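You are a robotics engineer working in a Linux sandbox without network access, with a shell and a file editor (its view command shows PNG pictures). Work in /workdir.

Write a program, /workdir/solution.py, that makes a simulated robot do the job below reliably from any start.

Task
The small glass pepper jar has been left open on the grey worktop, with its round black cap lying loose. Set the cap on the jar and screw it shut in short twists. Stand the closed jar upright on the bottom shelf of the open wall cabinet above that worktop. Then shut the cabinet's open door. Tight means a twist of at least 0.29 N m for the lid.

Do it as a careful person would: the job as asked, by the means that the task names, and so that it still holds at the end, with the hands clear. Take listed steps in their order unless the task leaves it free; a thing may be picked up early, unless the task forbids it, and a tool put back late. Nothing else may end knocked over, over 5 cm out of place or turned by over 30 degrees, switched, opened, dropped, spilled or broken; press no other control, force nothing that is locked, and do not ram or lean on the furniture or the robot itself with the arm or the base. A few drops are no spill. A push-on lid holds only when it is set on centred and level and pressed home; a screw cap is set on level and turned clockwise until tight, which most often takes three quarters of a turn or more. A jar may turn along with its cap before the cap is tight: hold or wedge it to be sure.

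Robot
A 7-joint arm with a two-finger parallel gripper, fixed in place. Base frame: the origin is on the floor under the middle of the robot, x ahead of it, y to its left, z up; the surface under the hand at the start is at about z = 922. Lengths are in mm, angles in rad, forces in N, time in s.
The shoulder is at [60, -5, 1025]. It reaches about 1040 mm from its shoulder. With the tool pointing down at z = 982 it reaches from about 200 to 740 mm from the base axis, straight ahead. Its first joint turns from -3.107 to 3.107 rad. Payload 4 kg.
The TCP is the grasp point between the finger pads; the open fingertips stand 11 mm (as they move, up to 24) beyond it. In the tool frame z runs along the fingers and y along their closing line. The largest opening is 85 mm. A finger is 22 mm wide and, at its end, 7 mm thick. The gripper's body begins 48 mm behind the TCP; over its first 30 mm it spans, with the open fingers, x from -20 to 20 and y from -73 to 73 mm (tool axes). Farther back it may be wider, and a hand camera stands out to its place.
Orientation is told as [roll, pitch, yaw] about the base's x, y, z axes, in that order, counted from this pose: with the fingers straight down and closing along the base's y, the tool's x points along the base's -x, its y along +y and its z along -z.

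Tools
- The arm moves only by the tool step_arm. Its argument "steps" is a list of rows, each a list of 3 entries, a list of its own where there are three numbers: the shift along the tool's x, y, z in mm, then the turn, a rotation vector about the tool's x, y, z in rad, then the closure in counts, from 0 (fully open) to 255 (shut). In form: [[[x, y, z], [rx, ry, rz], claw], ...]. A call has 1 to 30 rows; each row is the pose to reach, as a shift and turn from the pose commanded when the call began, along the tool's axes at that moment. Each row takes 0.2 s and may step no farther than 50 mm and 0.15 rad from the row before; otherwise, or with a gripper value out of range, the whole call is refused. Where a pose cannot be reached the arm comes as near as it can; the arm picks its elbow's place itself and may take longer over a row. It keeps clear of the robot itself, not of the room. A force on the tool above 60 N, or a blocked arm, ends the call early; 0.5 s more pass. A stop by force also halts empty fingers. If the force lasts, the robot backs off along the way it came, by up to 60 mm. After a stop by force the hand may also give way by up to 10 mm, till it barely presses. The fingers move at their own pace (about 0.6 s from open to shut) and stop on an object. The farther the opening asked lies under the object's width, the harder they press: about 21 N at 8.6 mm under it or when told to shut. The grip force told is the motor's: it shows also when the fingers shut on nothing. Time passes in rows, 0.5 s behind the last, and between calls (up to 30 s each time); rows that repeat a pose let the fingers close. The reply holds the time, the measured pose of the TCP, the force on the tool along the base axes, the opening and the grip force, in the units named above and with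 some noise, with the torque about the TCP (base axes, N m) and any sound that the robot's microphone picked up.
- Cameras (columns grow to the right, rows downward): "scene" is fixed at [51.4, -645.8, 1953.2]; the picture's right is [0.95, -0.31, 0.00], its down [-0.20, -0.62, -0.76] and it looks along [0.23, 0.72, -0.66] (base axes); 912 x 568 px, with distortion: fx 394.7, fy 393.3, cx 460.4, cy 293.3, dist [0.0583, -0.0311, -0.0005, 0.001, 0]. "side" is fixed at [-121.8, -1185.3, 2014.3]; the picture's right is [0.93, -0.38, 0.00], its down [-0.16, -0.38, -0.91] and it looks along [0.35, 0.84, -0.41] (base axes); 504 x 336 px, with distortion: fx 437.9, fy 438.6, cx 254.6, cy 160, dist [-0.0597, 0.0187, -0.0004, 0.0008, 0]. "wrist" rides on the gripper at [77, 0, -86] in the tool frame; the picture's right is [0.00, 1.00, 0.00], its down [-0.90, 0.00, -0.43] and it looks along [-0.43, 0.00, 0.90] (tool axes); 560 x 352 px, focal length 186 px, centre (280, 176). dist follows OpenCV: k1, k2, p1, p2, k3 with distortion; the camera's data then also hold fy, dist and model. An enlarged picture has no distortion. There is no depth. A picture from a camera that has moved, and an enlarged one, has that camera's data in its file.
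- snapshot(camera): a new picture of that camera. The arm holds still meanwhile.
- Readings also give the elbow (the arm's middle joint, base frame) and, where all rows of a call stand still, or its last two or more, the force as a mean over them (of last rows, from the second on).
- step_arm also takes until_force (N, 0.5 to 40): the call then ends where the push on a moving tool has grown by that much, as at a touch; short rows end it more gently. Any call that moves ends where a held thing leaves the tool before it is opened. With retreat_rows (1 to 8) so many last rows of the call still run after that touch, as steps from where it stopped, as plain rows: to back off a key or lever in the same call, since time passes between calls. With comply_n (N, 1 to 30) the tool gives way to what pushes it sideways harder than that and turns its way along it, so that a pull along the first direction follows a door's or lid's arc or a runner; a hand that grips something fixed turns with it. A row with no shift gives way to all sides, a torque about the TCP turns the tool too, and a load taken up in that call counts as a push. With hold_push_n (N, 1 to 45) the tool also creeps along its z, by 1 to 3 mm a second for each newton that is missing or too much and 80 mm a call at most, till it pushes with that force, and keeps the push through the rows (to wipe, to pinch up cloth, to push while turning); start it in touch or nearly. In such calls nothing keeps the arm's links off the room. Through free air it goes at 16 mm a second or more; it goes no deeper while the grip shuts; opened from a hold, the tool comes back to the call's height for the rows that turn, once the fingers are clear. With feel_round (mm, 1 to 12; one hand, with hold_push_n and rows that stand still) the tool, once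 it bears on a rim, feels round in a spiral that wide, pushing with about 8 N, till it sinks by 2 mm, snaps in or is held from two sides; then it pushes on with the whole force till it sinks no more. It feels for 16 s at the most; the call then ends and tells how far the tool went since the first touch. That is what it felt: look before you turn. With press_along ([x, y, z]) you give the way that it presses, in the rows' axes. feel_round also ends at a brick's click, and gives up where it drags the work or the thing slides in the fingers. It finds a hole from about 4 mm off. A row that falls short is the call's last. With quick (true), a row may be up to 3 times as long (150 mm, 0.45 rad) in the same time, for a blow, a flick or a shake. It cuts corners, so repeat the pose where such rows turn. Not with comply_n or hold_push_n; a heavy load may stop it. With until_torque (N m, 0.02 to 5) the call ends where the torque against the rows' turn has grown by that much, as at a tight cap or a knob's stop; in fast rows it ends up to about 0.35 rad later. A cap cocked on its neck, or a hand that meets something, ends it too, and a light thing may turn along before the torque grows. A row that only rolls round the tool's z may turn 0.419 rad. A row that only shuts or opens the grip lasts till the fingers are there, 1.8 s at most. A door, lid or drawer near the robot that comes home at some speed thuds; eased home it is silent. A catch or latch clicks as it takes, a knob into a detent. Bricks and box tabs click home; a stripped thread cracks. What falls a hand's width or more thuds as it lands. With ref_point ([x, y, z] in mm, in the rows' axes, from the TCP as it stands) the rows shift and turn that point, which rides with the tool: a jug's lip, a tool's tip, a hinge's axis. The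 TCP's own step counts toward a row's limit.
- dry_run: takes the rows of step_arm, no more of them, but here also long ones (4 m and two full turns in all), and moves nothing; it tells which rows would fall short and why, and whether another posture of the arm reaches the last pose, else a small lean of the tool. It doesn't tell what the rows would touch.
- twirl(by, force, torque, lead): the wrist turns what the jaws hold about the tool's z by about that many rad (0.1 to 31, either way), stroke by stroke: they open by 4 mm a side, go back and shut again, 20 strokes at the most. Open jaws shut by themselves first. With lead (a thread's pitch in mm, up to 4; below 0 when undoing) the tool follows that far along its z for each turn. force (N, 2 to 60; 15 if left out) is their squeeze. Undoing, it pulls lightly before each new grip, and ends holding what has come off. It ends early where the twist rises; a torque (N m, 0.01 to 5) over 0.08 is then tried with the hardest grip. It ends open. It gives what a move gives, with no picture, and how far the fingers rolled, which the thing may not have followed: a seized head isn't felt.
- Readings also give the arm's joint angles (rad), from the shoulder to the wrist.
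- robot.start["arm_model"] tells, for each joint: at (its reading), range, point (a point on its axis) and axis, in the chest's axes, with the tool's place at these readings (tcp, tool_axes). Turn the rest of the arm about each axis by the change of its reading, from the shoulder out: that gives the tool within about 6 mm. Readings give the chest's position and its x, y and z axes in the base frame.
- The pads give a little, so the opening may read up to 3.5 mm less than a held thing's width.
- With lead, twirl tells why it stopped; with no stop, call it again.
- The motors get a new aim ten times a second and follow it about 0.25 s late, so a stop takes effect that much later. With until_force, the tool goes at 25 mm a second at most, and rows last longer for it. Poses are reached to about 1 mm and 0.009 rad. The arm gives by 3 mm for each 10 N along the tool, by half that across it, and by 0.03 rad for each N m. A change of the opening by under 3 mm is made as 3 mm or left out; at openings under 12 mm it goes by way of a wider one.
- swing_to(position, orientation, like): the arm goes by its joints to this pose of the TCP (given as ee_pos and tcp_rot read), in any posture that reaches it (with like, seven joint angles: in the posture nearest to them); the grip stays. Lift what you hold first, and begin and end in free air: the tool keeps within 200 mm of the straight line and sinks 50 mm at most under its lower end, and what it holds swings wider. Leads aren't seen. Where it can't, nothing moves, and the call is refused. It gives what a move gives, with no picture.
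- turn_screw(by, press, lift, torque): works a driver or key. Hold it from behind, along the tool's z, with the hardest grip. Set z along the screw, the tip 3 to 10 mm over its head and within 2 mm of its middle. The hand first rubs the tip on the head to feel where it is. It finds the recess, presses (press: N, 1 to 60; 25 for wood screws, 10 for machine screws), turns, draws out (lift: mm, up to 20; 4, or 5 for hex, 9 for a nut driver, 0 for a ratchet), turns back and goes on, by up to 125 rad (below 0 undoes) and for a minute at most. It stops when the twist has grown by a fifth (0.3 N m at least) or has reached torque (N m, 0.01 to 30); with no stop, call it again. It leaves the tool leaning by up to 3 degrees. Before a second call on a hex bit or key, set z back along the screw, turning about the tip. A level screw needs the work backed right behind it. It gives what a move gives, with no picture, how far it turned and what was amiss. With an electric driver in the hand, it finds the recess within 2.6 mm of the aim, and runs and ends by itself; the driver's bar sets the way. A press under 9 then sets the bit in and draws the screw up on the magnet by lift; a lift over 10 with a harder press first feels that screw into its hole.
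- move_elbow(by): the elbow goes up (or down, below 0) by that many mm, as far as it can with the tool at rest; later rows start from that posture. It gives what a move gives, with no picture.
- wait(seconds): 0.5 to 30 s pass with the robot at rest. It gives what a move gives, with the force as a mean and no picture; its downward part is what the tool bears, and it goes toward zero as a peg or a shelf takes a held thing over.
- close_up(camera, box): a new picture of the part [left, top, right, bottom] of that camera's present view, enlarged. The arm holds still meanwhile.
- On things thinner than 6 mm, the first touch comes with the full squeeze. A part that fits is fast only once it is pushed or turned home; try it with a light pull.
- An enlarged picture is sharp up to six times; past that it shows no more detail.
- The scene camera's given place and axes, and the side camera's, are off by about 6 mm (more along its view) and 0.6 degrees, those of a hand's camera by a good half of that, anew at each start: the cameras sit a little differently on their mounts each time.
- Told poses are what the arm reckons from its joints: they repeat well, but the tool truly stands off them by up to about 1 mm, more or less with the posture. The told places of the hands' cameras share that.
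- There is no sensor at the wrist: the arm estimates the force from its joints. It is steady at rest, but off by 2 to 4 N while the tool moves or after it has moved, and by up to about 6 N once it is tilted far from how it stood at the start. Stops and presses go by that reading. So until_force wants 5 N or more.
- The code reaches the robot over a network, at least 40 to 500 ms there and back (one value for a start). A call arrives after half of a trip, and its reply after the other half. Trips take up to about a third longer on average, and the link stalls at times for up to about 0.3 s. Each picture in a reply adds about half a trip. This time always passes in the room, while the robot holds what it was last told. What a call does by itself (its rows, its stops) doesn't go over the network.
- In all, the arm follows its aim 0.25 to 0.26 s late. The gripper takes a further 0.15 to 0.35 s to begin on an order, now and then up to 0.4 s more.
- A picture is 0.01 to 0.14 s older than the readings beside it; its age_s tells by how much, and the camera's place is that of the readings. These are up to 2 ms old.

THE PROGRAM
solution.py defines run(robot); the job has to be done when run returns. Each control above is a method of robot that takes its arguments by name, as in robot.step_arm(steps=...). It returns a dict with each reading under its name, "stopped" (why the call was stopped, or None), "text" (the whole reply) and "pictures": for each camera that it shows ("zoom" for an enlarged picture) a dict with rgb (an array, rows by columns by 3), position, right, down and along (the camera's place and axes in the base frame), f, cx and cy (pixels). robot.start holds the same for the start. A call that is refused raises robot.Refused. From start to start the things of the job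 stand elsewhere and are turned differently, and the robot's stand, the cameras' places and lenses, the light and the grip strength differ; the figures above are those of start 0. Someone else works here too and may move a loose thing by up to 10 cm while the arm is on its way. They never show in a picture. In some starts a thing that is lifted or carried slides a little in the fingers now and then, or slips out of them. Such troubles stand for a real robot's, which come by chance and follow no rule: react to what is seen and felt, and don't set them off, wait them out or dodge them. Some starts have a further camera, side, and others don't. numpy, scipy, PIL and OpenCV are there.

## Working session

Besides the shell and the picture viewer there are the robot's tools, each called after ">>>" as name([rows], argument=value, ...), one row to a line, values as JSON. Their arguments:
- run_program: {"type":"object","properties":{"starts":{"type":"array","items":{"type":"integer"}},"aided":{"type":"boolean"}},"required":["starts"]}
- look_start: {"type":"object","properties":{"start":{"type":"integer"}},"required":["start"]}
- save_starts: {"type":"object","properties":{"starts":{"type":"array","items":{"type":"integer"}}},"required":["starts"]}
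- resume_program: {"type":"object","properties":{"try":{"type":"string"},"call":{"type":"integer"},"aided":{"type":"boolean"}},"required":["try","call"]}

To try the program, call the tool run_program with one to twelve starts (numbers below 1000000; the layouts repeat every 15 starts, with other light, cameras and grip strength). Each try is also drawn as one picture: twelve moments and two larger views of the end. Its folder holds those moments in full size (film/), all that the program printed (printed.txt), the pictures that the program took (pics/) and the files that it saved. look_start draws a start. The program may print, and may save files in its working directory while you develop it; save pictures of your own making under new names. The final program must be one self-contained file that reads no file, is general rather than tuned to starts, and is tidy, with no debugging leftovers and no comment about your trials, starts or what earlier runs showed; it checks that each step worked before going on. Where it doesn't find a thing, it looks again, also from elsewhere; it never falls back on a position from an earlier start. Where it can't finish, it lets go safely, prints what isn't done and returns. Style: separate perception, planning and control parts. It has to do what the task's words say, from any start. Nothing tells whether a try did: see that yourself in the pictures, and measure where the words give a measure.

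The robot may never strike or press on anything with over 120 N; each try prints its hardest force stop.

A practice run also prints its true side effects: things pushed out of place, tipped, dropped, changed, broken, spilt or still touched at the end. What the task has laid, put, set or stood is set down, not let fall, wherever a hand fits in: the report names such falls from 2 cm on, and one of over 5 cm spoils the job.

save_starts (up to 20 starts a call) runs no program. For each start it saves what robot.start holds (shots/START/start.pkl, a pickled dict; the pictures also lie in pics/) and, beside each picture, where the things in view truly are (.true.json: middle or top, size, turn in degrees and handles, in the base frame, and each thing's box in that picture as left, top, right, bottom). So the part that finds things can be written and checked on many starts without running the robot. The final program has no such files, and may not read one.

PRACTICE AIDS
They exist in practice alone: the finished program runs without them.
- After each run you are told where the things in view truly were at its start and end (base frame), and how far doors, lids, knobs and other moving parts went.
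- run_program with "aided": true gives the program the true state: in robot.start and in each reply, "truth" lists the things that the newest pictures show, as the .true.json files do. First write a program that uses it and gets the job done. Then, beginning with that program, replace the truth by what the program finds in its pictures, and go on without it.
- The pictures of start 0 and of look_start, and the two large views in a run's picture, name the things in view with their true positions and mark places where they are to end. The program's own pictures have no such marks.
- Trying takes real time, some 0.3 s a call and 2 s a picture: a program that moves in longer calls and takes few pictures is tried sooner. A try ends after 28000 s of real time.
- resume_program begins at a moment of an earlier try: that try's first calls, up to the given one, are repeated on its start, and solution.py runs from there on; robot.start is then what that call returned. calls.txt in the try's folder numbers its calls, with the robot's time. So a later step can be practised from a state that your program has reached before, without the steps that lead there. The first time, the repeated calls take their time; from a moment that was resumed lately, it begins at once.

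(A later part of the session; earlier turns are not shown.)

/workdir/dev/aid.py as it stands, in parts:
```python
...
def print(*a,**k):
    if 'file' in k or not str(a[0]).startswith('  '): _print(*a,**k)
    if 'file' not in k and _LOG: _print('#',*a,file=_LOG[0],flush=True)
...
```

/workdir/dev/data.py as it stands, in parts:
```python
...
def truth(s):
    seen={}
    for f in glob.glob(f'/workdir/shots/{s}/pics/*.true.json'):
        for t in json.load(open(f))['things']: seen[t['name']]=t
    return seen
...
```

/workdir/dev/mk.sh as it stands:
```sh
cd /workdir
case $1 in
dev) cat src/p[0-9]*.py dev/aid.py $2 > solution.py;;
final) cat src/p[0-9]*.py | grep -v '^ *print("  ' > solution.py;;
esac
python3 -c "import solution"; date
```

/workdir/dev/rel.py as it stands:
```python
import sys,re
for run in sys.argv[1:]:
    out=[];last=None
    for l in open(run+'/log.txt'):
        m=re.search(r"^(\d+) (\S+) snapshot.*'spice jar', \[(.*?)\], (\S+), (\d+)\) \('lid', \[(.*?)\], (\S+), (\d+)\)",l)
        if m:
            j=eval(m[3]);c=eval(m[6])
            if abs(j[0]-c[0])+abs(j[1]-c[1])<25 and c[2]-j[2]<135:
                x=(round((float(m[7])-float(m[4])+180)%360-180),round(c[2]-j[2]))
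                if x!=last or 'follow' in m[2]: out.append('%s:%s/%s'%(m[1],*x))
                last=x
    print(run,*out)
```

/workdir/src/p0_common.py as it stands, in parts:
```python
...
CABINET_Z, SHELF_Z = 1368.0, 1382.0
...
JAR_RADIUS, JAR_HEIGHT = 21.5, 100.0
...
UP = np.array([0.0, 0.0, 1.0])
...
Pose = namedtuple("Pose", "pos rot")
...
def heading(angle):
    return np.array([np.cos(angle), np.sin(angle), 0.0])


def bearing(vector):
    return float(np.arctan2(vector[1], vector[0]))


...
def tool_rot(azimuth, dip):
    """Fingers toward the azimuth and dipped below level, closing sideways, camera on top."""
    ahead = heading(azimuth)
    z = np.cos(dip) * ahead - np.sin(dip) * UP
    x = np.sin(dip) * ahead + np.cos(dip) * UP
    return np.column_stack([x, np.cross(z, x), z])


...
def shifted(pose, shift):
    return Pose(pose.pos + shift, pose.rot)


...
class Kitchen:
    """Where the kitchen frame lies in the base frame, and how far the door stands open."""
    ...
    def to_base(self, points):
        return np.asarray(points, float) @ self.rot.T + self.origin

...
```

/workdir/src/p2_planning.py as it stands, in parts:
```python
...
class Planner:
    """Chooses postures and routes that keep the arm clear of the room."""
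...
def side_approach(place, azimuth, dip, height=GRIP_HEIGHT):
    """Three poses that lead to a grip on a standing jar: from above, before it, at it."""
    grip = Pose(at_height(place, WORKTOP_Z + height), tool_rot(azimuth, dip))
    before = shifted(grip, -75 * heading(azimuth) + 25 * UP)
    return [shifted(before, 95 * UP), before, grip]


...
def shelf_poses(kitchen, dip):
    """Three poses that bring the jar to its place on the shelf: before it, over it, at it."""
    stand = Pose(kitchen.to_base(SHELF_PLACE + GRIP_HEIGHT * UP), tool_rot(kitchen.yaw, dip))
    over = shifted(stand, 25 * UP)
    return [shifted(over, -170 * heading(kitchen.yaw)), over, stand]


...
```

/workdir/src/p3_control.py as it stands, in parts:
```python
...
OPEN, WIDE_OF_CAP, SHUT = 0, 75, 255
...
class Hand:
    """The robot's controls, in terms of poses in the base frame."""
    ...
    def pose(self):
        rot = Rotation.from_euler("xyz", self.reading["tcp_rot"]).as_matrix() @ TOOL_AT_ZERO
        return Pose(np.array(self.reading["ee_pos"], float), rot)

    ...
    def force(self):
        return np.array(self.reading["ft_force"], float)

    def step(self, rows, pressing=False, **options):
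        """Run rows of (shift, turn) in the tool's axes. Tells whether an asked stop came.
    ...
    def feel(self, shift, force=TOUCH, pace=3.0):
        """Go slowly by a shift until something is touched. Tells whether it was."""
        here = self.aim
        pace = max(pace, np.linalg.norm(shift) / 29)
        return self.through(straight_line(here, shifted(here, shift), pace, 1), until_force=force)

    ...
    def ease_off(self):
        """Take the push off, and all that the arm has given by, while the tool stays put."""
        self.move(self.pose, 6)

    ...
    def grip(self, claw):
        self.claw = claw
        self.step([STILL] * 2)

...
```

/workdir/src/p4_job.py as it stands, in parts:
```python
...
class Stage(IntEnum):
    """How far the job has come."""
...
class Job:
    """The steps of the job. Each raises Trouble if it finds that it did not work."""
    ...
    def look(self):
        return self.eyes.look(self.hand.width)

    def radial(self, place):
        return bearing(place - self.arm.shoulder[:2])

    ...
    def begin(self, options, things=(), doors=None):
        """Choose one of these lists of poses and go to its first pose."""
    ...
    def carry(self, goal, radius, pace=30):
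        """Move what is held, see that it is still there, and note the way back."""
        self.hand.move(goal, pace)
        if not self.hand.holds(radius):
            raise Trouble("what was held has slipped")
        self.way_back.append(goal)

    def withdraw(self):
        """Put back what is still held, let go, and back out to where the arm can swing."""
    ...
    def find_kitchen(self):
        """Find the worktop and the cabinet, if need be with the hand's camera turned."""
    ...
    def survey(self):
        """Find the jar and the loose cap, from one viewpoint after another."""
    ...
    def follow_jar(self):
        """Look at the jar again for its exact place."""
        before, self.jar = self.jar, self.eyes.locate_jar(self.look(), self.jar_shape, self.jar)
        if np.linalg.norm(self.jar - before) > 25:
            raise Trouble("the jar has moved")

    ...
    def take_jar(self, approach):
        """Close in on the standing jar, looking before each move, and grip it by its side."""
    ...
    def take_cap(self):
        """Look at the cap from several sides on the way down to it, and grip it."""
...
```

>>> run_program(starts=[301,302,303,304,305,306,307,308,309,311], aided=true)

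```text
start 301: the program ran to its end; ended at 296 s after 154 calls; force stops 0; side effects: none; picture: runs/043_start301/film.png
truly, at the start (base frame, mm): spice jar middle [709.0, -438.0, 972.0], turned -138.0 degrees; near wall cabinet bottom shelf top [948.0, -358.0, 1382.0], turned -90.0 degrees; near wall cabinet left door middle [498.0, 187.0, 1748.0], turned to 90.0 degrees (shut 0.0, open 100.0); lid middle [600.0, -150.0, 931.0], turned 0.0 degrees; range oven dial middle [400.0, 293.0, 852.0], turned to 0.0 degrees (shut 0.0, open 260.0); near base cabinet drawer middle [662.0, -98.0, 772.0], slid to 0.0 (shut 0.0, open 360.0)
truly, at the end (base frame, mm): spice jar middle [879.0, -92.0, 1432.0], turned 98.0 degrees; near wall cabinet left door middle [784.0, -81.0, 1748.0], turned to -0.0 degrees (shut 0.0, open 100.0); lid middle [879.0, -92.0, 1477.0], turned -11.0 degrees
truly, parts that move: near wall cabinet left door turns from 0 (shut) to 100 (open) degrees: 90 at the start, -0 to 90 on the way, -0 at the end; range oven dial turns from 0 (shut) to 260 (open) degrees: 0 at the start, 0 to 0 on the way, 0 at the end; near base cabinet drawer slides from 0 (shut) to 360 (open) mm: 0 at the start, 0 to 0 on the way, 0 at the end; impact driver chuck turns from 0 (shut) to 360 (open) degrees: 0 at the start, 0 to 0 on the way, 0 at the end; impact driver trigger slides from 0 (shut) to 7 (open) mm: -0 at the start, -0 to -0 on the way, -0 at the end; screw organiser lid turns from 0 (shut) to 100 (open) degrees: -0 at the start, -0 to -0 on the way, -0 at the end
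Not done: the cap has not been felt to bear 0.29 N m.

start 302: the program ran to its end; ended at 300 s after 155 calls; force stops 0; side effects: none; picture: runs/043_start302/film.png
truly, at the start (base frame, mm): spice jar middle [693.0, -249.0, 972.0], turned -29.0 degrees; near wall cabinet left door middle [398.0, 287.0, 1748.0], turned to 90.0 degrees (shut 0.0, open 100.0); lid middle [500.0, -50.0, 931.0], turned 0.0 degrees; near base cabinet drawer middle [562.0, 2.0, 772.0], slid to 0.0 (shut 0.0, open 360.0)
truly, at the end (base frame, mm): spice jar middle [788.0, 0.0, 1432.0], turned -166.0 degrees; near wall cabinet left door middle [684.0, 19.0, 1748.0], turned to -0.0 degrees (shut 0.0, open 100.0); lid middle [788.0, 0.0, 1477.0], turned -20.0 degrees
truly, parts that move: near wall cabinet left door turns from 0 (shut) to 100 (open) degrees: 90 at the start, 0 to 90 on the way, -0 at the end; near base cabinet drawer slides from 0 (shut) to 360 (open) mm: 0 at the start, 0 to 0 on the way, 0 at the end; impact driver chuck turns from 0 (shut) to 360 (open) degrees: 0 at the start, 0 to 0 on the way, 0 at the end
The job is done.

start 303: the program ran to its end; ended at 509 s after 238 calls; force stops 2, the hardest at 60 N; side effects: none; picture: runs/043_start303/film.png
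truly, at the start (base frame, mm): spice jar middle [510.0, -523.0, 972.0], turned 37.0 degrees; near wall cabinet left door middle [555.0, -149.0, 1748.0], turned to 90.0 degrees (shut 0.0, open 100.0); range oven dial middle [561.0, -5.0, 852.0], turned to 0.0 degrees (shut 0.0, open 260.0); range front right knob middle [671.0, 105.0, 852.0], turned to 180.0 degrees (shut 180.0, open 0.0); screw organiser lid middle [833.0, 87.0, 982.0], turned to -0.0 degrees (shut 0.0, open 100.0); screw organiser middle [833.0, 87.0, 952.0], turned 46.0 degrees; range back right knob middle [782.0, 216.0, 852.0], turned to 180.0 degrees (shut 180.0, open 0.0)
truly, at the end (base frame, mm): spice jar middle [623.0, -616.0, 1432.0], turned 151.0 degrees; near wall cabinet left door middle [568.0, -541.0, 1748.0], turned to -0.0 degrees (shut 0.0, open 100.0); lid middle [623.0, -616.0, 1477.0], turned -155.0 degrees
truly, parts that move: near wall cabinet left door turns from 0 (shut) to 100 (open) degrees: 90 at the start, -0 to 90 on the way, -0 at the end; range oven dial turns from 0 (shut) to 260 (open) degrees: 0 at the start, 0 to 0 on the way, 0 at the end; range front right knob turns from 180 (shut) to 0 (open) degrees: 180 at the start, 180 to 180 on the way, 180 at the end; screw organiser lid turns from 0 (shut) to 100 (open) degrees: -0 at the start, -0 to -0 on the way, -0 at the end; range back right knob turns from 180 (shut) to 0 (open) degrees: 180 at the start, 180 to 180 on the way, 180 at the end; near base cabinet drawer slides from 0 (shut) to 360 (open) mm: 0 at the start, 0 to 0 on the way, 0 at the end
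Trouble: stopped in row 1: the force on the tool passed its limit at 60 N (the readings are from after the stop); the commanded pose is now the measured one
Trouble: stopped in row 1: the force on the tool passed its limit at 60 N (the readings are from after the stop); the commanded pose is now the measured one
The job is done.

start 304: the program ran to its end; ended at 341 s after 154 calls; force stops 0; side effects: none; picture: runs/043_start304/film.png
truly, at the start (base frame, mm): spice jar middle [571.0, -468.0, 972.0], turned 43.0 degrees; near wall cabinet left door middle [591.0, -43.0, 1748.0], turned to 90.0 degrees (shut 0.0, open 100.0); lid middle [424.0, -354.0, 931.0], turned -45.0 degrees; range oven dial middle [596.0, 101.0, 852.0], turned to 0.0 degrees (shut 0.0, open 260.0)
truly, at the end (base frame, mm): spice jar middle [655.0, -519.0, 1432.0], turned -121.0 degrees; near wall cabinet left door middle [603.0, -434.0, 1748.0], turned to -0.0 degrees (shut 0.0, open 100.0); lid middle [655.0, -519.0, 1477.0], turned -70.0 degrees
truly, parts that move: near wall cabinet left door turns from 0 (shut) to 100 (open) degrees: 90 at the start, -0 to 90 on the way, -0 at the end; range oven dial turns from 0 (shut) to 260 (open) degrees: 0 at the start, 0 to 0 on the way, 0 at the end; near base cabinet drawer slides from 0 (shut) to 360 (open) mm: 0 at the start, 0 to 0 on the way, 0 at the end; screw organiser lid turns from 0 (shut) to 100 (open) degrees: -0 at the start, -0 to -0 on the way, -0 at the end
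Not done: the cap has not been felt to bear 0.29 N m.

start 305: the program ran to its end; ended at 309 s after 163 calls; force stops 0; side effects: none; picture: runs/043_start305/film.png
truly, at the start (base frame, mm): spice jar middle [717.0, -228.0, 972.0], turned 119.0 degrees; near wall cabinet left door middle [448.0, 237.0, 1748.0], turned to 90.0 degrees (shut 0.0, open 100.0); lid middle [550.0, -100.0, 931.0], turned 0.0 degrees; near base cabinet drawer middle [612.0, -48.0, 772.0], slid to 0.0 (shut 0.0, open 360.0)
truly, at the end (base frame, mm): spice jar middle [825.0, -44.0, 1432.0], turned -24.0 degrees; near wall cabinet left door middle [734.0, -31.0, 1748.0], turned to -0.0 degrees (shut 0.0, open 100.0); lid middle [825.0, -44.0, 1477.0], turned -15.0 degrees; tall glass middle [984.0, -38.0, 1457.0], turned -110.0 degrees
truly, parts that move: near wall cabinet left door turns from 0 (shut) to 100 (open) degrees: 90 at the start, -0 to 93.1 on the way, -0 at the end; near base cabinet drawer slides from 0 (shut) to 360 (open) mm: 0 at the start, 0 to 0 on the way, 0 at the end; impact driver chuck turns from 0 (shut) to 360 (open) degrees: 0 at the start, 0 to 0 on the way, 0 at the end
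Trouble: the arm was blocked; the commanded pose is now the measured one
Not done: the cap has not been felt to bear 0.29 N m.

start 306: the program ran to its end; ended at 380 s after 183 calls; force stops 1, the hardest at 60 N; side effects: none; picture: runs/043_start306/film.png
truly, at the start (base frame, mm): spice jar middle [800.0, -206.0, 972.0], turned -114.0 degrees; near wall cabinet left door middle [498.0, 187.0, 1748.0], turned to 90.0 degrees (shut 0.0, open 100.0); lid middle [600.0, -150.0, 931.0], turned 0.0 degrees; near base cabinet drawer middle [662.0, -98.0, 772.0], slid to 0.0 (shut 0.0, open 360.0)
truly, at the end (base frame, mm): spice jar middle [875.0, -94.0, 1432.0], turned 96.0 degrees; near wall cabinet left door middle [784.0, -81.0, 1748.0], turned to -0.0 degrees (shut 0.0, open 100.0); lid middle [875.0, -94.0, 1477.0], turned -19.0 degrees
truly, parts that move: near wall cabinet left door turns from 0 (shut) to 100 (open) degrees: 90 at the start, 0 to 90 on the way, -0 at the end; near base cabinet drawer slides from 0 (shut) to 360 (open) mm: 0 at the start, 0 to 0 on the way, 0 at the end; range oven dial turns from 0 (shut) to 260 (open) degrees: 0 at the start, 0 to 0 on the way, 0 at the end; impact driver chuck turns from 0 (shut) to 360 (open) degrees: 0 at the start, 0 to 0 on the way, 0 at the end; screw organiser lid turns from 0 (shut) to 100 (open) degrees: -0 at the start, -0 to -0 on the way, -0 at the end
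Trouble: stopped in row 1: the force on the tool passed its limit at 60 N (the readings are from after the stop); the commanded pose is now the measured one
The job is done.

start 307: the program ran to its end; ended at 351 s after 189 calls; force stops 0; side effects: none; picture: runs/043_start307/film.png
truly, at the start (base frame, mm): spice jar middle [578.0, -199.0, 972.0], turned 141.0 degrees; near wall cabinet left door middle [448.0, 237.0, 1748.0], turned to 90.0 degrees (shut 0.0, open 100.0); lid middle [550.0, -100.0, 931.0], turned 0.0 degrees; near base cabinet drawer middle [612.0, -48.0, 772.0], slid to 0.0 (shut 0.0, open 360.0)
truly, at the end (base frame, mm): spice jar middle [826.0, -48.0, 1432.0], turned 13.0 degrees; near wall cabinet left door middle [734.0, -31.0, 1748.0], turned to -0.0 degrees (shut 0.0, open 100.0); lid middle [826.0, -48.0, 1477.0], turned -10.0 degrees
truly, parts that move: near wall cabinet left door turns from 0 (shut) to 100 (open) degrees: 90 at the start, -0 to 90 on the way, -0 at the end; near base cabinet drawer slides from 0 (shut) to 360 (open) mm: 0 at the start, 0 to 0 on the way, 0 at the end; impact driver chuck turns from 0 (shut) to 360 (open) degrees: 0 at the start, 0 to 0 on the way, 0 at the end
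Trouble: stopped in row 3: the held thing left the tool; the commanded pose is now the measured one
Trouble: stopped in row 4: the held thing left the tool; the commanded pose is now the measured one
Not done: the cap has not been felt to bear 0.29 N m.

start 308: the program ran to its end; ended at 363 s after 182 calls; force stops 1, the hardest at 60 N; side effects: none; picture: runs/043_start308/film.png
truly, at the start (base frame, mm): spice jar middle [689.0, -47.0, 972.0], turned -90.0 degrees; near wall cabinet left door middle [448.0, 337.0, 1748.0], turned to 90.0 degrees (shut 0.0, open 100.0); lid middle [550.0, 0.0, 931.0], turned 0.0 degrees; near base cabinet drawer middle [612.0, 52.0, 772.0], slid to 0.0 (shut 0.0, open 360.0)
truly, at the end (base frame, mm): spice jar middle [828.0, 54.0, 1432.0], turned 97.0 degrees; near wall cabinet left door middle [734.0, 69.0, 1748.0], turned to -0.0 degrees (shut 0.0, open 100.0); lid middle [828.0, 54.0, 1477.0], turned -45.0 degrees; tall glass middle [984.0, 62.0, 1457.0], turned -110.0 degrees
truly, parts that move: near wall cabinet left door turns from 0 (shut) to 100 (open) degrees: 90 at the start, -0 to 90 on the way, -0 at the end; near base cabinet drawer slides from 0 (shut) to 360 (open) mm: 0 at the start, 0 to 0 on the way, 0 at the end; impact driver chuck turns from 0 (shut) to 360 (open) degrees: 0 at the start, 0 to 0 on the way, 0 at the end; impact driver trigger slides from 0 (shut) to 7 (open) mm: -0 at the start, -0 to -0 on the way, -0 at the end; screw organiser lid turns from 0 (shut) to 100 (open) degrees: -0 at the start, -0 to -0 on the way, -0 at the end; range oven dial turns from 0 (shut) to 260 (open) degrees: 0 at the start, 0 to 0 on the way, 0 at the end
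Trouble: stopped in row 1: the force on the tool passed its limit at 60 N (the readings are from after the stop); the commanded pose is now the measured one
The job is done.

start 309: the program ran to its end; ended at 351 s after 169 calls; force stops 0; side effects: none; picture: runs/043_start309/film.png
truly, at the start (base frame, mm): spice jar middle [787.0, -158.0, 972.0], turned -120.0 degrees; near wall cabinet left door middle [448.0, 237.0, 1748.0], turned to 90.0 degrees (shut 0.0, open 100.0); lid middle [550.0, -100.0, 931.0], turned 0.0 degrees; near base cabinet drawer middle [612.0, -48.0, 772.0], slid to 0.0 (shut 0.0, open 360.0)
truly, at the end (base frame, mm): spice jar middle [828.0, -41.0, 1432.0], turned 105.0 degrees; near wall cabinet left door middle [734.0, -31.0, 1748.0], turned to -0.0 degrees (shut 0.0, open 100.0); lid middle [828.0, -41.0, 1477.0], turned -4.0 degrees; egg cup middle [928.0, -181.0, 1413.0], turned -69.0 degrees; tall glass middle [984.0, -38.0, 1457.0], turned -110.0 degrees
truly, parts that move: near wall cabinet left door turns from 0 (shut) to 100 (open) degrees: 90 at the start, -0 to 90 on the way, -0 at the end; near base cabinet drawer slides from 0 (shut) to 360 (open) mm: 0 at the start, 0 to 0 on the way, 0 at the end
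Trouble: stopped in row 4: the held thing left the tool; the commanded pose is now the measured one
The job is done.

start 311: the program ran to its end; ended at 289 s after 155 calls; force stops 0; side effects: none; picture: runs/043_start311/film.png
truly, at the start (base frame, mm): spice jar middle [651.0, -155.0, 972.0], turned -127.0 degrees; near wall cabinet left door middle [448.0, 237.0, 1748.0], turned to 90.0 degrees (shut 0.0, open 100.0); lid middle [550.0, -100.0, 931.0], turned 0.0 degrees; near base cabinet drawer middle [612.0, -48.0, 772.0], slid to 0.0 (shut 0.0, open 360.0)
truly, at the end (base frame, mm): spice jar middle [829.0, -38.0, 1432.0], turned 92.0 degrees; near wall cabinet left door middle [734.0, -31.0, 1748.0], turned to -0.0 degrees (shut 0.0, open 100.0); lid middle [829.0, -38.0, 1477.0], turned -14.0 degrees
truly, parts that move: near wall cabinet left door turns from 0 (shut) to 100 (open) degrees: 90 at the start, -0 to 90 on the way, -0 at the end; near base cabinet drawer slides from 0 (shut) to 360 (open) mm: 0 at the start, 0 to 0 on the way, 0 at the end
The job is done.
```

```bash
cd /workdir; for r in runs/043_*; do echo == $r; grep -E '^#.*(twist|Trouble|hook|on shelf|door T|door F|palm at)' $r/log.txt | cut -c1-170; done; python3 dev/rel.py runs/043_*
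```

```text
== runs/043_start301
#   hook True 1034.8 [ 0.  0. 24.]
#   palm at 976.8 [-5.3  4.2 53. ]
#   twist 0.23 [0.27 0.28 0.24 0.19 0.22 0.23 0.22 0.18 0.26] [-2.   2.5 56.3]
#   on shelf 0.779409231850402 [2 0 0]
#   door True -0.34118141345866676 1
== runs/043_start302
#   hook True 1034.7 [ 0.  0. 24.]
#   palm at 976.8 [-5.   3.6 53. ]
#   twist 0.29 [0.29 0.24 0.33 0.36 0.29 0.31 0.27 0.25 0.25] [ 1.6  0.9 58. ]
#   on shelf 0.7895637087264185 [16  2 -2]
#   door True 3.678640244605998 1
== runs/043_start303
#   hook True 1034.8 [ 0.  0. 24.]
#   palm at 975.9 [-5.6  5.  51.6]
# Trouble: stopped in row 1: the force on the tool passed its limit at 60 N (the readings are from after the stop); the commanded pose is now the measured one
#   palm at 975.7 [-6.8  4.1 52.5]
# Trouble: stopped in row 1: the force on the tool passed its limit at 60 N (the readings are from after the stop); the commanded pose is now the measured one
#   palm at 975.6 [-6.3  4.6 52.7]
#   twist 0.26 [0.24 0.41 0.26 0.26 0.32 0.27 0.22 0.24 0.34] [-1.3  0.5 57.6]
#   on shelf 0.8357294693118429 [12  0 -2]
#   door True -3.8963362131060086 1
== runs/043_start304
#   hook True 1035.0 [ 0.  0. 24.]
#   palm at 975.9 [-4.   2.5 51.5]
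#   twist 0.23 [0.25 0.31 0.2  0.23 0.24 0.23 0.31 0.21 0.23] [-1.7  1.1 56.9]
#   on shelf 0.8054057816316242 [12 -2 -4]
#   door True -1.6337479694442691 1
== runs/043_start305
#   hook True 1034.9 [ 0.  0. 24.]
#   palm at 977.3 [-4.9  3.3 52.2]
#   twist 0.25 [0.26 0.3  0.25 0.23 0.33 0.24 0.25 0.26 0.22] [ 0.   1.6 57.2]
#   on shelf 0.8044932847635234 [ 6 -2  0]
# Trouble: the arm was blocked; the commanded pose is now the measured one
#   door True 0.7777060924725809 1
== runs/043_start306
#   hook True 1034.8 [ 0.  0. 24.]
#   palm at 976.7 [-5.4 -1.  52.9]
# Trouble: stopped in row 1: the force on the tool passed its limit at 60 N (the readings are from after the stop); the commanded pose is now the measured one
#   palm at 976.3 [-7.1 -0.2 52.1]
#   twist 0.27 [0.31 0.27 0.27 0.28 0.23 0.3  0.26 0.27 0.37] [-0.6 -0.3 57.7]
#   on shelf 0.7921738303894915 [0 0 0]
#   door True -2.7076010478127226 1
== runs/043_start307
#   hook True 1034.4 [ 0.  0. 24.]
#   palm at 977.1 [-5.5  3.  52.6]
#   twist 0.24 [0.27 0.24 0.21 0.27 0.33 0.35 0.22 0.24 0.23] [ 0.6  1.2 56.9]
# Trouble: stopped in row 3: the held thing left the tool; the commanded pose is now the measured one
# Trouble: stopped in row 4: the held thing left the tool; the commanded pose is now the measured one
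#   on shelf 0.8352021808150754 [0 0 2]
#   door True -1.6633766873114537 1
== runs/043_start308
#   hook True 1034.1 [ 0.  0. 24.]
#   palm at 975.0 [-6.  1. 52.]
# Trouble: stopped in row 1: the force on the tool passed its limit at 60 N (the readings are from after the stop); the commanded pose is now the measured one
#   palm at 974.9 [-6.8  2.5 52.2]
#   twist 0.26 [0.26 0.27 0.26 0.26 0.25 0.29 0.26 0.35 0.25] [ 1.2  0.4 57. ]
#   on shelf 0.7843337095891182 [ 4  0 -4]
#   door True -2.6005058597618804 1
== runs/043_start309
#   hook True 1034.5 [ 0.  0. 24.]
#   palm at 976.6 [-5.6  3.  51.7]
#   twist 0.26 [0.38 0.26 0.25 0.25 0.23 0.24 0.31 0.27 0.34] [-1.6  1.9 57.2]
# Trouble: stopped in row 4: the held thing left the tool; the commanded pose is now the measured one
#   on shelf 0.7856224029922547 [ 6  0 -2]
#   door True -0.05866858573750048 1
== runs/043_start311
#   hook True 1034.3 [ 0.  0. 24.]
#   palm at 976.6 [-6.5  3.9 51.7]
#   twist 0.26 [0.29 0.26 0.25 0.32 0.17 0.34 0.26 0.28 0.05] [ 1.5 -0.6 57.6]
#   on shelf 0.7898511305692778 [-2  2  0]
#   door True 2.047424540748107 1
runs/043_start301 46:148/120 77:-98/45 120:-108/45 122:-108/45 128:-109/44 134:-109/45
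runs/043_start302 45:41/119 76:157/45 118:146/45 120:146/45 126:145/44 132:146/45
runs/043_start303 52:-48/120 83:66/45 115:55/45 120:55/45 161:55/45 204:55/45 217:54/45
runs/043_start304 48:-55/119 79:62/45 121:50/45 123:50/45 129:51/45
runs/043_start305 49:-96/119 80:20/45 123:8/45 125:8/45 131:9/44 137:9/45
runs/043_start306 46:141/120 77:-104/45 98:-112/45 103:-112/45 146:-115/45 148:-115/45
runs/043_start307 48:-122/120 79:-10/45 123:-23/45 125:-23/45 135:-22/45 141:-22/45 150:-23/45 156:-23/45 162:-22/45 168:-23/45
runs/043_start308 47:114/120 78:-131/45 100:-141/45 106:-141/45 149:-142/45 151:-142/45
runs/043_start309 45:148/120 76:-98/45 119:-109/45 121:-109/45 137:-109/45 143:-109/44 149:-109/45
runs/043_start311 45:149/121 76:-95/45 119:-107/45 121:-107/45 127:-106/45
```

```bash
cd /workdir && grep -B8 -A10 'Trouble' runs/043_start305/log.txt | cut -c1-290; cat > dev/y4.py <<'E'
def _run(robot):
    job=Job(robot); h=job.hand; Z=np.zeros(3)
    job.find_kitchen(); job.survey()
    def pstep(shift): h.step([(h.aim.rot.T@shift,Z)],pressing=True)
    def drag(name,push,way):
        h.feel(-25*UP,pace=2)
        for k in range(10): pstep(-UP*np.clip(0.3*(push-h.force[2]),-3,4))
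        for sign in (1,-1,1,-1):
            F=[]
            for k in range(9):
                pstep(sign*way*(4 if k<4 else 2)-UP*np.clip(0.3*(push-h.force[2]),-3,3))
                F.append([h.force@way,h.force[2],h.pose.pos@way,h.pose.pos[2]])
            F=np.array(F); print(name,sign,'mu',F[:,0]/F[:,1],'N',F[-3:,1].mean().round(1),'s',np.diff(F[-5:,2]),'z',F[-1,3])
        h.ease_off()
    job.take_cap()
    az=job.radial(job.cap)
    drag('cap',25,heading(az+np.pi/2))
    h.grip(OPEN); job.withdraw()
    az=job.radial(job.jar)
    ap=job.begin([side_approach(job.jar,az,0.7,35)])
    job.take_jar(ap)
    drag('jar',25,heading(az))
    h.grip(OPEN); job.withdraw(); job.look()
E
bash dev/mk.sh dev dev/y4.py
```

```text
141 shut_door/refine_door/look_from_afar snapshot side ('spice jar', [825.0, -44.0, 1432.0], -24.0, 0) ('lid', [825.0, -44.0, 1477.0], -15.0, 0) 90.0
#   door 90.0
142 next_step/shut_door/grip t 258.1 p [635.2, -43.9, 1454.7] F [0.5, -1.0, -0.3] M [-0.27, -0.2, 0.15] w 0.0 24.7 q [-1.83  0.19 -1.92  1.39  0.3   0.45 -0.11]  mean force: [0.55, -1.09, -0.29]
143 swing/swing_part/swing t 262.5 p [711.0, 13.2, 1310.6] F [1.1, -1.5, -0.5] M [-0.18, -0.17, 0.26] w 0.0 25.6 q [-1.05  0.33 -1.22  1.52  0.02  0.26  0.06] want [-1.05  0.33 -1.21  1.52 -0.01  0.26  0.08] 
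144 swing/swing_part/swing t 265.2 p [751.9, 126.1, 1092.7] F [0.9, -1.0, 0.8] M [-0.29, 0.0, 0.09] w 0.0 25.2 q [-0.28  0.48 -0.53  1.66 -0.14  0.06  0.11] want [-0.27  0.48 -0.51  1.65 -0.31  0.07  0.27] 
145 swing/swing_part/swing t 267.7 p [834.5, 7.0, 1006.0] F [0.9, 0.3, 0.6] M [-0.2, -0.06, -0.16] w 0.0 25.4 q [ 0.19  0.7   0.16  1.66 -0.41 -0.39  0.55] want [ 0.17  0.7   0.13  1.66 -0.42 -0.4   0.58] 
146 swing/swing_part/swing t 270.2 p [850.8, 0.2, 1127.9] F [0.2, -1.4, -1.2] M [-0.45, -0.43, 0.24] w 0.0 25.0 q [ 0.4   0.83  0.38  1.65 -0.54 -1.    1.17] want [ 0.62  0.93  0.77  1.66 -0.53 -0.87  0.88] 
147 swing/swing_part/swing t 272.4 p [740.0, 194.0, 1242.8] F [-0.4, -1.1, -1.9] M [-0.5, -0.18, 0.52] w 0.0 25.4 q [ 0.78  0.8   0.44  1.73 -0.7  -1.44  1.48] want [ 1.44  1.04  1.09  1.8  -1.12 -1.46  1.5 ] the upper arm leant on something, up to 18 N stops so far: 1 stopped: the arm was
# Trouble: the arm was blocked; the commanded pose is now the measured one
148 next_step/withdraw/grip t 274.2 p [739.9, 193.6, 1242.2] F [-0.9, -1.0, -1.5] M [-0.54, -0.19, 0.55] w 85.1 0.0 q [ 0.78  0.81  0.44  1.74 -0.69 -1.44  1.47]  mean force: [-0.88, -1.04, -1.39] stops so far: 1
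149 next_step/withdraw/move t 275.7 p [741.3, 252.4, 1234.6] F [-0.6, -1.5, -1.1] M [-0.61, -0.35, 0.73] w 85.1 0.1 q [ 0.85  0.86  0.41  1.61 -0.79 -1.42  1.58]  stops so far: 1
150 shut_door/refine_door/look_from_afar snapshot scene ('spice jar', [825.0, -44.0, 1432.0], -24.0, 0) ('lid', [825.0, -44.0, 1477.0], -15.0, 0) 93.1
151 shut_door/refine_door/look_from_afar snapshot side ('spice jar', [825.0, -44.0, 1432.0], -24.0, 0) ('lid', [825.0, -44.0, 1477.0], -15.0, 0) 93.1
#   door 93.0
152 next_step/shut_door/grip t 277.9 p [741.3, 251.9, 1235.0] F [-0.7, -1.6, -1.1] M [-0.61, -0.35, 0.75] w 0.0 22.8 q [ 0.85  0.86  0.41  1.61 -0.79 -1.42  1.58]  mean force: [-0.53, -1.61, -1.04] stops so far: 1
153 swing/swing_part/swing t 280.6 p [672.7, 262.5, 1272.6] F [-0.2, -0.6, -1.6] M [-0.49, -0.53, 0.48] w 0.0 22.7 q [ 1.11  0.9   0.68  1.66 -1.01 -1.46  1.57] want [ 1.1   0.9   0.68  1.66 -1.01 -1.47  1.57] stops so far: 1
154 swing/swing_part/swing t 282.3 p [569.2, 316.9, 1320.5] F [0.1, -0.8, -2.4] M [-0.51, -0.46, 0.67] w 0.0 23.0 q [ 1.43  1.04  1.06  1.74 -1.16 -1.47  1.61] want [ 1.42  1.04  1.05  1.74 -1.16 -1.47  1.6 ] stops so far: 1
155 shut_door/begin/move_elbow t 283.5 p [569.9, 316.5, 1319.9] F [-1.4, -1.3, -1.8] M [-0.56, -0.16, 0.73] w 0.0 22.8 q [ 1.49  1.14  1.22  1.74 -1.24 -1.33  1.55]  stops so far: 1
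156 next_step/shut_door/move t 286.0 p [388.5, 325.2, 1377.6] F [-1.0, 0.4, -2.3] M [-0.29, 0.1, 0.86] w 0.0 22.7 q [ 1.5   1.32  1.46  1.71 -1.45 -1.75  1.42]  stops so far: 1
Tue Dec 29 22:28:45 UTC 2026
```

>>> run_program(starts=[310], aided=true)

```text
start 310: the program ran to its end; ended at 186 s after 141 calls; force stops 0; side effects: none; picture: runs/044_start310/film.png
truly, at the start (base frame, mm): spice jar middle [590.0, -315.0, 972.0], turned 143.0 degrees; near wall cabinet left door middle [448.0, 237.0, 1748.0], turned to 90.0 degrees (shut 0.0, open 100.0); lid middle [550.0, -100.0, 931.0], turned 0.0 degrees; near base cabinet drawer middle [612.0, -48.0, 772.0], slid to 0.0 (shut 0.0, open 360.0)
truly, at the end (base frame, mm): spice jar middle [598.0, -320.0, 972.0], turned 140.0 degrees; near wall cabinet left door middle [448.0, 237.0, 1748.0], turned to 90.0 degrees (shut 0.0, open 100.0); lid middle [557.0, -90.0, 931.0], turned 0.0 degrees; near base cabinet drawer middle [612.0, -48.0, 772.0], slid to 0.0 (shut 0.0, open 360.0)
truly, parts that move: near wall cabinet left door turns from 0 (shut) to 100 (open) degrees: 90 at the start, 90 to 90 on the way, 90 at the end; near base cabinet drawer slides from 0 (shut) to 360 (open) mm: 0 at the start, 0 to 0 on the way, 0 at the end; impact driver chuck turns from 0 (shut) to 360 (open) degrees: 0 at the start, 0 to 0 on the way, 0 at the end
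cap 1 mu [-0.14 -0.3  -0.35 -0.35 -0.35 -0.35 -0.34 -0.47 -0.51] N 26.4 s [0.98 0.55 1.08 2.59] z 944.5
cap -1 mu [-0.2   0.01  0.19  0.36  0.38  0.4   0.42  0.42  0.48] N 24.6 s [-1.47 -2.   -2.24 -2.14] z 944.7
cap 1 mu [ 0.23 -0.   -0.16 -0.38 -0.52 -0.56 -0.65 -0.54 -0.63] N 24.8 s [0.29 0.55 3.43 0.75] z 944.6
cap -1 mu [-0.4  -0.21  0.01  0.24  0.35  0.38  0.51  0.61  0.62] N 25.1 s [-0.1  -0.12 -0.41 -0.71] z 944.7
jar 1 mu [-0.3  -0.32 -0.28 -0.28 -0.34 -0.3  -0.37 -0.34 -0.3 ] N 24.6 s [3.12 1.18 1.46 3.25] z 956.3
jar -1 mu [-0.01  0.34  0.3   0.33  0.3   0.37  0.29  0.29  0.27] N 24.3 s [-1.58 -2.5  -1.22 -1.89] z 955.8
jar 1 mu [-0.07 -0.33 -0.36 -0.31 -0.34 -0.36 -0.38 -0.32 -0.31] N 25.1 s [1.42 1.53 2.73 2.25] z 955.9
jar -1 mu [0.05 0.25 0.25 0.24 0.3  0.32 0.28 0.34 0.32] N 24.6 s [-2.33 -2.64 -0.84 -2.25] z 955.4
```

```bash
cd /workdir && cat > dev/y4.py <<'E'
def _run(robot):
    h=Hand(robot); Z=np.zeros(3)
    h.step([(Z,[0,0,0.05])])
    for d in (0.001,0.002,0.003,0.005,0.008,0.015,0.04):
        M=[h.reading['moment'][2]]; A=[]
        for k in range(8):
            a=bearing(h.pose.rot[:,1])
            h.step([(Z,[0,0,d*i]) for i in range(1,11)]); M.append(h.reading['moment'][2]); A.append(a-bearing(h.pose.rot[:,1]))
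        print(d,np.array(M),np.round(1000*((np.array(A)+np.pi)%(2*np.pi)-np.pi)))
    h.step([(Z,[0,0,-0.4*i]) for i in range(1,11)])
    for d in (0.1,0.4,1.2):
        for s in (1,-1):
            h.step([(Z,[0,0,s*d])],quick=d>0.5); a=bearing(h.pose.rot[:,1]); t=h.reading['clock']; h.reading=robot.wait(seconds=1); print(d,round(1000*(a-bearing(h.pose.rot[:,1])),1))
    h.step([(Z,[0,0,0.1*i]) for i in range(1,11)],until_torque=0.02); print(h.reading['text'])
E
bash dev/mk.sh dev dev/y4.py
```

```text
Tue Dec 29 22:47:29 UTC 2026
```

>>> run_program(starts=[310], aided=true)

```text
start 310: the program ran to its end; ended at 146 s after 67 calls; force stops 0; side effects: none; picture: runs/045_start310/film.png
truly, at the start (base frame, mm): spice jar middle [590.0, -315.0, 972.0], turned 143.0 degrees; near wall cabinet left door middle [448.0, 237.0, 1748.0], turned to 90.0 degrees (shut 0.0, open 100.0); lid middle [550.0, -100.0, 931.0], turned 0.0 degrees; near base cabinet drawer middle [612.0, -48.0, 772.0], slid to 0.0 (shut 0.0, open 360.0)
truly, at the end (base frame, mm): spice jar middle [590.0, -315.0, 972.0], turned 143.0 degrees; near wall cabinet left door middle [448.0, 237.0, 1748.0], turned to 90.0 degrees (shut 0.0, open 100.0); lid middle [550.0, -100.0, 931.0], turned 0.0 degrees; near base cabinet drawer middle [612.0, -48.0, 772.0], slid to 0.0 (shut 0.0, open 360.0)
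truly, parts that move: near wall cabinet left door turns from 0 (shut) to 100 (open) degrees: 90 at the start, 90 to 90 on the way, 90 at the end; near base cabinet drawer slides from 0 (shut) to 360 (open) mm: 0 at the start, 0 to 0 on the way, 0 at the end
0.001 [0.32 0.24 0.17 0.19 0.22 0.25 0.22 0.15 0.28] [ 9.  8.  9. 18.  8.  9.  9.  9.]
0.002 [0.28 0.23 0.2  0.24 0.25 0.11 0.21 0.14 0.21] [17. 26. 18. 17. 26. 17. 18. 26.]
0.003 [0.21 0.24 0.32 0.18 0.14 0.16 0.   0.13 0.29] [26. 27. 36. 26. 28. 35. 26. 28.]
0.005 [0.29 0.2  0.1  0.23 0.33 0.26 0.15 0.03 0.16] [54. 54. 44. 52. 46. 52. 54. 44.]
0.008 [0.16 0.2  0.04 0.18 0.13 0.09 0.11 0.18 0.16] [79. 15. 26. 18. 28. 17. 26. 17.]
0.015 [0.16 0.22 0.13 0.25 0.08 0.23 0.19 0.16 0.29] [23. 16. 16. 20. 16. 17. 24. 16.]
0.04 [0.29 0.27 0.27 0.25 0.21 0.19 0.22 0.17 0.04] [10. 14. 13. 14.  9. 14.  9. 15.]
0.1 -1.0
0.1 -8.0
0.4 -2.4
0.4 4.0
ring(h.pose.rot[:,1]); t=h.reading['clock']; h.reading=robot.wait(seconds=1); print(d,round(1000*(a-bearing(h.pose.rot[:,1])),1))
    ~~~~~~^^^^^^^^^^^^^^^^^^^^^^^^^^^^^
  File "solution.py", line 1066, in step
    self.reading = self.robot.step_arm(steps=steps, **options)
                   ~~~~~~~~~~~~~~~~~~~^^^^^^^^^^^^^^^^^^^^^^^^
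  File "solution.py", line 1581, in call
    try: r=getattr(s._r,name)(**k)
           ~~~~~~~~~~~~~~~~~~^^^^^
           ~~~~~~~~~~~~^^
Refused: row 1 steps farther than a row can; nothing moved
```

```bash
cd /workdir && grep -E 'lift_palm|kitchen|survey \[|# +cap ' runs/043_start311/log.txt | cut -c1-160; cat > dev/y4.py <<'E'
def _run(robot):
    job=Job(robot); h=job.hand; Z=np.zeros(3)
    k=job.kitchen=job.eyes.kitchen=Kitchen(726,245,0.0); job.planner=Planner(job.arm,k)
    job.eyes.mount=np.r_[2.89,-1.17,-2.45,np.radians([-0.63,-0.12,-0.12])]; job.eyes.calibrated=True
    job.jar=h.pose.pos[:2]; job.stage=Stage.TIGHTENED; job.follow_jar()
    def pstep(shift): h.step([(h.aim.rot.T@shift,Z)],pressing=True)
    def tr():
        robot.snapshot(camera='wrist'); j=robot.truth['spice jar']; l=robot.truth['lid']; print(np.array(j['centre'])-h.pose.pos,j['yaw'],(l['yaw']-j['yaw']+180)%360-180,j['tilt'])
    def drag(name,push,way,d):
        print(h.feel(45*d,pace=2),h.pose.pos)
        for k in range(10): pstep(d*np.clip(0.3*(push+h.force@d),-3,4))
        for sign in (1,-1,1):
            F=[]
            for k in range(10):
                pstep(sign*way*(4 if k<4 else 2)+d*np.clip(0.3*(push+h.force@d),-3,3))
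                F.append([h.force@way,-h.force@d,h.pose.pos@way,h.pose.pos[2]])
            F=np.array(F); print(name,sign,'mu',F[:,0]/F[:,1],'N',F[-3:,1].mean().round(1),'s',np.diff(F[-5:,2]),'z',F[-1,3])
        h.ease_off(); tr()
    az=job.radial(job.jar)
    under=Pose(k.to_base([55,-290,CABINET_Z-(104-45)-25]),tool_rot(0,0.2))
    ap=side_approach(job.jar,az,0.2,45)
    ap=job.begin([ap]); job.take_jar(ap); tr()
    job.carry(shifted(h.pose,60*UP),JAR_RADIUS); job.carry(shifted(under,[-60,0,0]),JAR_RADIUS); job.carry(under,JAR_RADIUS)
    drag('under',25,np.array([0,1.,0]),UP)
    job.carry(under,JAR_RADIUS); job.carry(shifted(under,[-130,0,0]),JAR_RADIUS)
    b,o,s=shelf_poses(k,0.2); job.carry(b,JAR_RADIUS); job.carry(shifted(o,[-30,0,-15]),JAR_RADIUS)
    drag('shelf',25,np.array([0,1.,0]),-UP)
    for i in range(14):
        pstep(-3*UP); print(h.force[2],h.pose.pos[2],end='; ')
        if h.force[2]>52: break
    h.ease_off(); tr()
E
bash dev/mk.sh dev dev/y4.py
```

```text
1 next_step/find_kitchen/move t 0.8 p [370.3, -52.9, 1129.4] F [0.0, 0.0, 0.0] M [-0.01, 0.0, 0.01] w 85.2 0.1 q [ 1.69 -0.51  1.21  1.62  0.48  1.7   2.68]  me
2 find_kitchen/look/look snapshot wrist ('spice jar', [651.0, -155.0, 972.0], -127.0, 0) ('lid', [550.0, -100.0, 931.0], 0.0, 0) 90.0
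3 find_kitchen/find_kitchen/look_from_afar snapshot scene ('spice jar', [651.0, -155.0, 972.0], -127.0, 0) ('lid', [550.0, -100.0, 931.0], 0.0, 0) 90.0
4 find_kitchen/find_kitchen/look_from_afar snapshot side ('spice jar', [651.0, -155.0, 972.0], -127.0, 0) ('lid', [550.0, -100.0, 931.0], 0.0, 0) 90.0
#   kitchen [728.49 245.8   -0.  ] 121.62106413930475
#   survey [ 650.85 -151.92] [550.45 -96.64] [722.97 250.6    0.  ] 0.007142857142857142 0
#   cap [551.53 -96.85 922.  ] [-0.01  0.31 -2.78] [-0.05 -0.   -0.  ] 1.0
#   cap [550.22 -99.11 922.  ] [ 2.05  0.72 -2.62] [-0.14  0.1   0.  ] 1.0
#   cap [550.32 -99.07 922.  ] [ 2.59  0.62 -2.54] [-0.15 -0.02 -0.09] 0.98
#   cap [550.27 -99.06 922.  ] [ 2.46  0.06 -2.29] [-0.3   0.01 -0.1 ] 0.98
113 lift_palm/ease_off/move t 200.7 p [566.5, -236.8, 977.3] F [-0.4, 0.2, 2.2] M [-0.16, 0.08, 0.06] w 85.2 0.1 q [-0.29  0.65  0.29  1.17 -0.18  1.34 -0.49]  
114 tighten_cap/lift_palm/move t 202.7 p [565.5, -237.3, 1106.1] F [-0.8, 0.2, -1.0] M [-0.2, -0.11, -0.03] w 85.2 0.1 q [-0.32  0.63  0.3   0.79 -0.18  1.74 -0
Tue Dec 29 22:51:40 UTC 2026
```

```bash
cd /workdir && python3 - <<'E'
p='dev/y4.py'; s=open(p).read()
s=s.replace("ap=job.begin([ap]); job.take_jar(ap); tr()","ap=job.begin([side_approach(job.jar,az+a,0.2,45)+[shifted(side_approach(job.jar,az+a,0.2,45)[-1],60*UP)]+shelf_poses(k,0.2) for a in (0,0.3,-0.3,0.6,-0.6,0.9,-0.9)]); job.take_jar(ap[:3]); tr()")
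open(p,'w').write(s)
E
bash dev/mk.sh dev dev/y4.py
```

```text
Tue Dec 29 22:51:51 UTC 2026
```

>>> resume_program(try="runs/043_start311", call=114, aided=true)

```text
start 311: the program ran to its end; ended at 326 s after 122 calls; force stops 0; side effects: spice jar is still touched; picture: runs/046_start311/film.png
truly, at the start (base frame, mm): spice jar middle [651.0, -155.0, 972.0], turned -127.0 degrees; near wall cabinet left door middle [448.0, 237.0, 1748.0], turned to 90.0 degrees (shut 0.0, open 100.0); lid middle [550.0, -100.0, 931.0], turned 0.0 degrees; near base cabinet drawer middle [612.0, -48.0, 772.0], slid to 0.0 (shut 0.0, open 360.0)
truly, at the end (base frame, mm): spice jar middle [793.0, -28.0, 1432.0], turned 105.0 degrees; near wall cabinet bottom shelf top [898.0, -308.0, 1382.0], turned -90.0 degrees; near wall cabinet left door middle [448.0, 237.0, 1748.0], turned to 90.0 degrees (shut 0.0, open 100.0); lid middle [793.0, -28.0, 1477.0], turned -2.0 degrees; tall glass middle [984.0, -38.0, 1457.0], turned -110.0 degrees; egg cup middle [928.0, -181.0, 1413.0], turned -69.0 degrees; mug middle [947.0, 124.0, 1429.0], turned -88.0 degrees; mug middle [968.0, -329.0, 1429.0], turned -91.0 degrees
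truly, parts that move: near wall cabinet left door turns from 0 (shut) to 100 (open) degrees: 90 at the start, 90 to 90 on the way, 90 at the end; near base cabinet drawer slides from 0 (shut) to 360 (open) mm: 0 at the start, 0 to 0 on the way, 0 at the end
[3.9 1.1 4.6] 101.0 -106.0 0
True [ 781.2  -45.4 1307.9]
under 1 mu [-0.2  -0.34 -0.33 -0.3  -0.38 -0.3  -0.35 -0.32 -0.37 -0.31] N 24.3 s [0.  3.2 0.1 4.2] z 1308.8
under -1 mu [-0.14  0.03  0.19  0.26  0.2   0.27  0.29  0.2   0.25  0.31] N 23.9 s [-0.3 -6.3 -0.1 -0.2] z 1309.3
under 1 mu [ 0.16  0.05 -0.12 -0.23 -0.27 -0.27 -0.32 -0.27 -0.35 -0.29] N 24.3 s [0.1 4.6 0.1 3.9] z 1309.6
[3.7 0.  2.4] 91.0 -106.0 0
True [ 795.4  -45.2 1430.1]
shelf 1 mu [-0.11 -0.21 -0.34 -0.42 -0.42 -0.39 -0.34 -0.39 -0.42 -0.47] N 19.2 s [0.3 0.1 1.9 0.1] z 1418.0
shelf -1 mu [-0.25 -0.09  0.07  0.22  0.28  0.34  0.36  0.43  0.35  0.4 ] N 23.9 s [-0.1 -0.3 -5.2 -0.1] z 1409.6
shelf 1 mu [ 0.28  0.16  0.01 -0.12 -0.19 -0.26 -0.31 -0.37 -0.32 -0.3 ] N 19.8 s [0.  0.2 7.6 1.5] z 1400.7
[ 2.8  0.3 31.2] 104.0 -106.0 0
4.1 1400.7; 8.3 1400.7; 12.0 1400.8; 14.9 1400.8; 17.9 1400.6; 20.7 1400.4; 24.2 1400.2; 24.9 1398.6; 28.6 1398.6; 31.2 1398.5; 34.8 1398.4; 38.2 1398.3; 41.7 1398.0; 44.2 1397.9; [ 4.4 -0.6 34. ] 105.0 -107.0 0
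```

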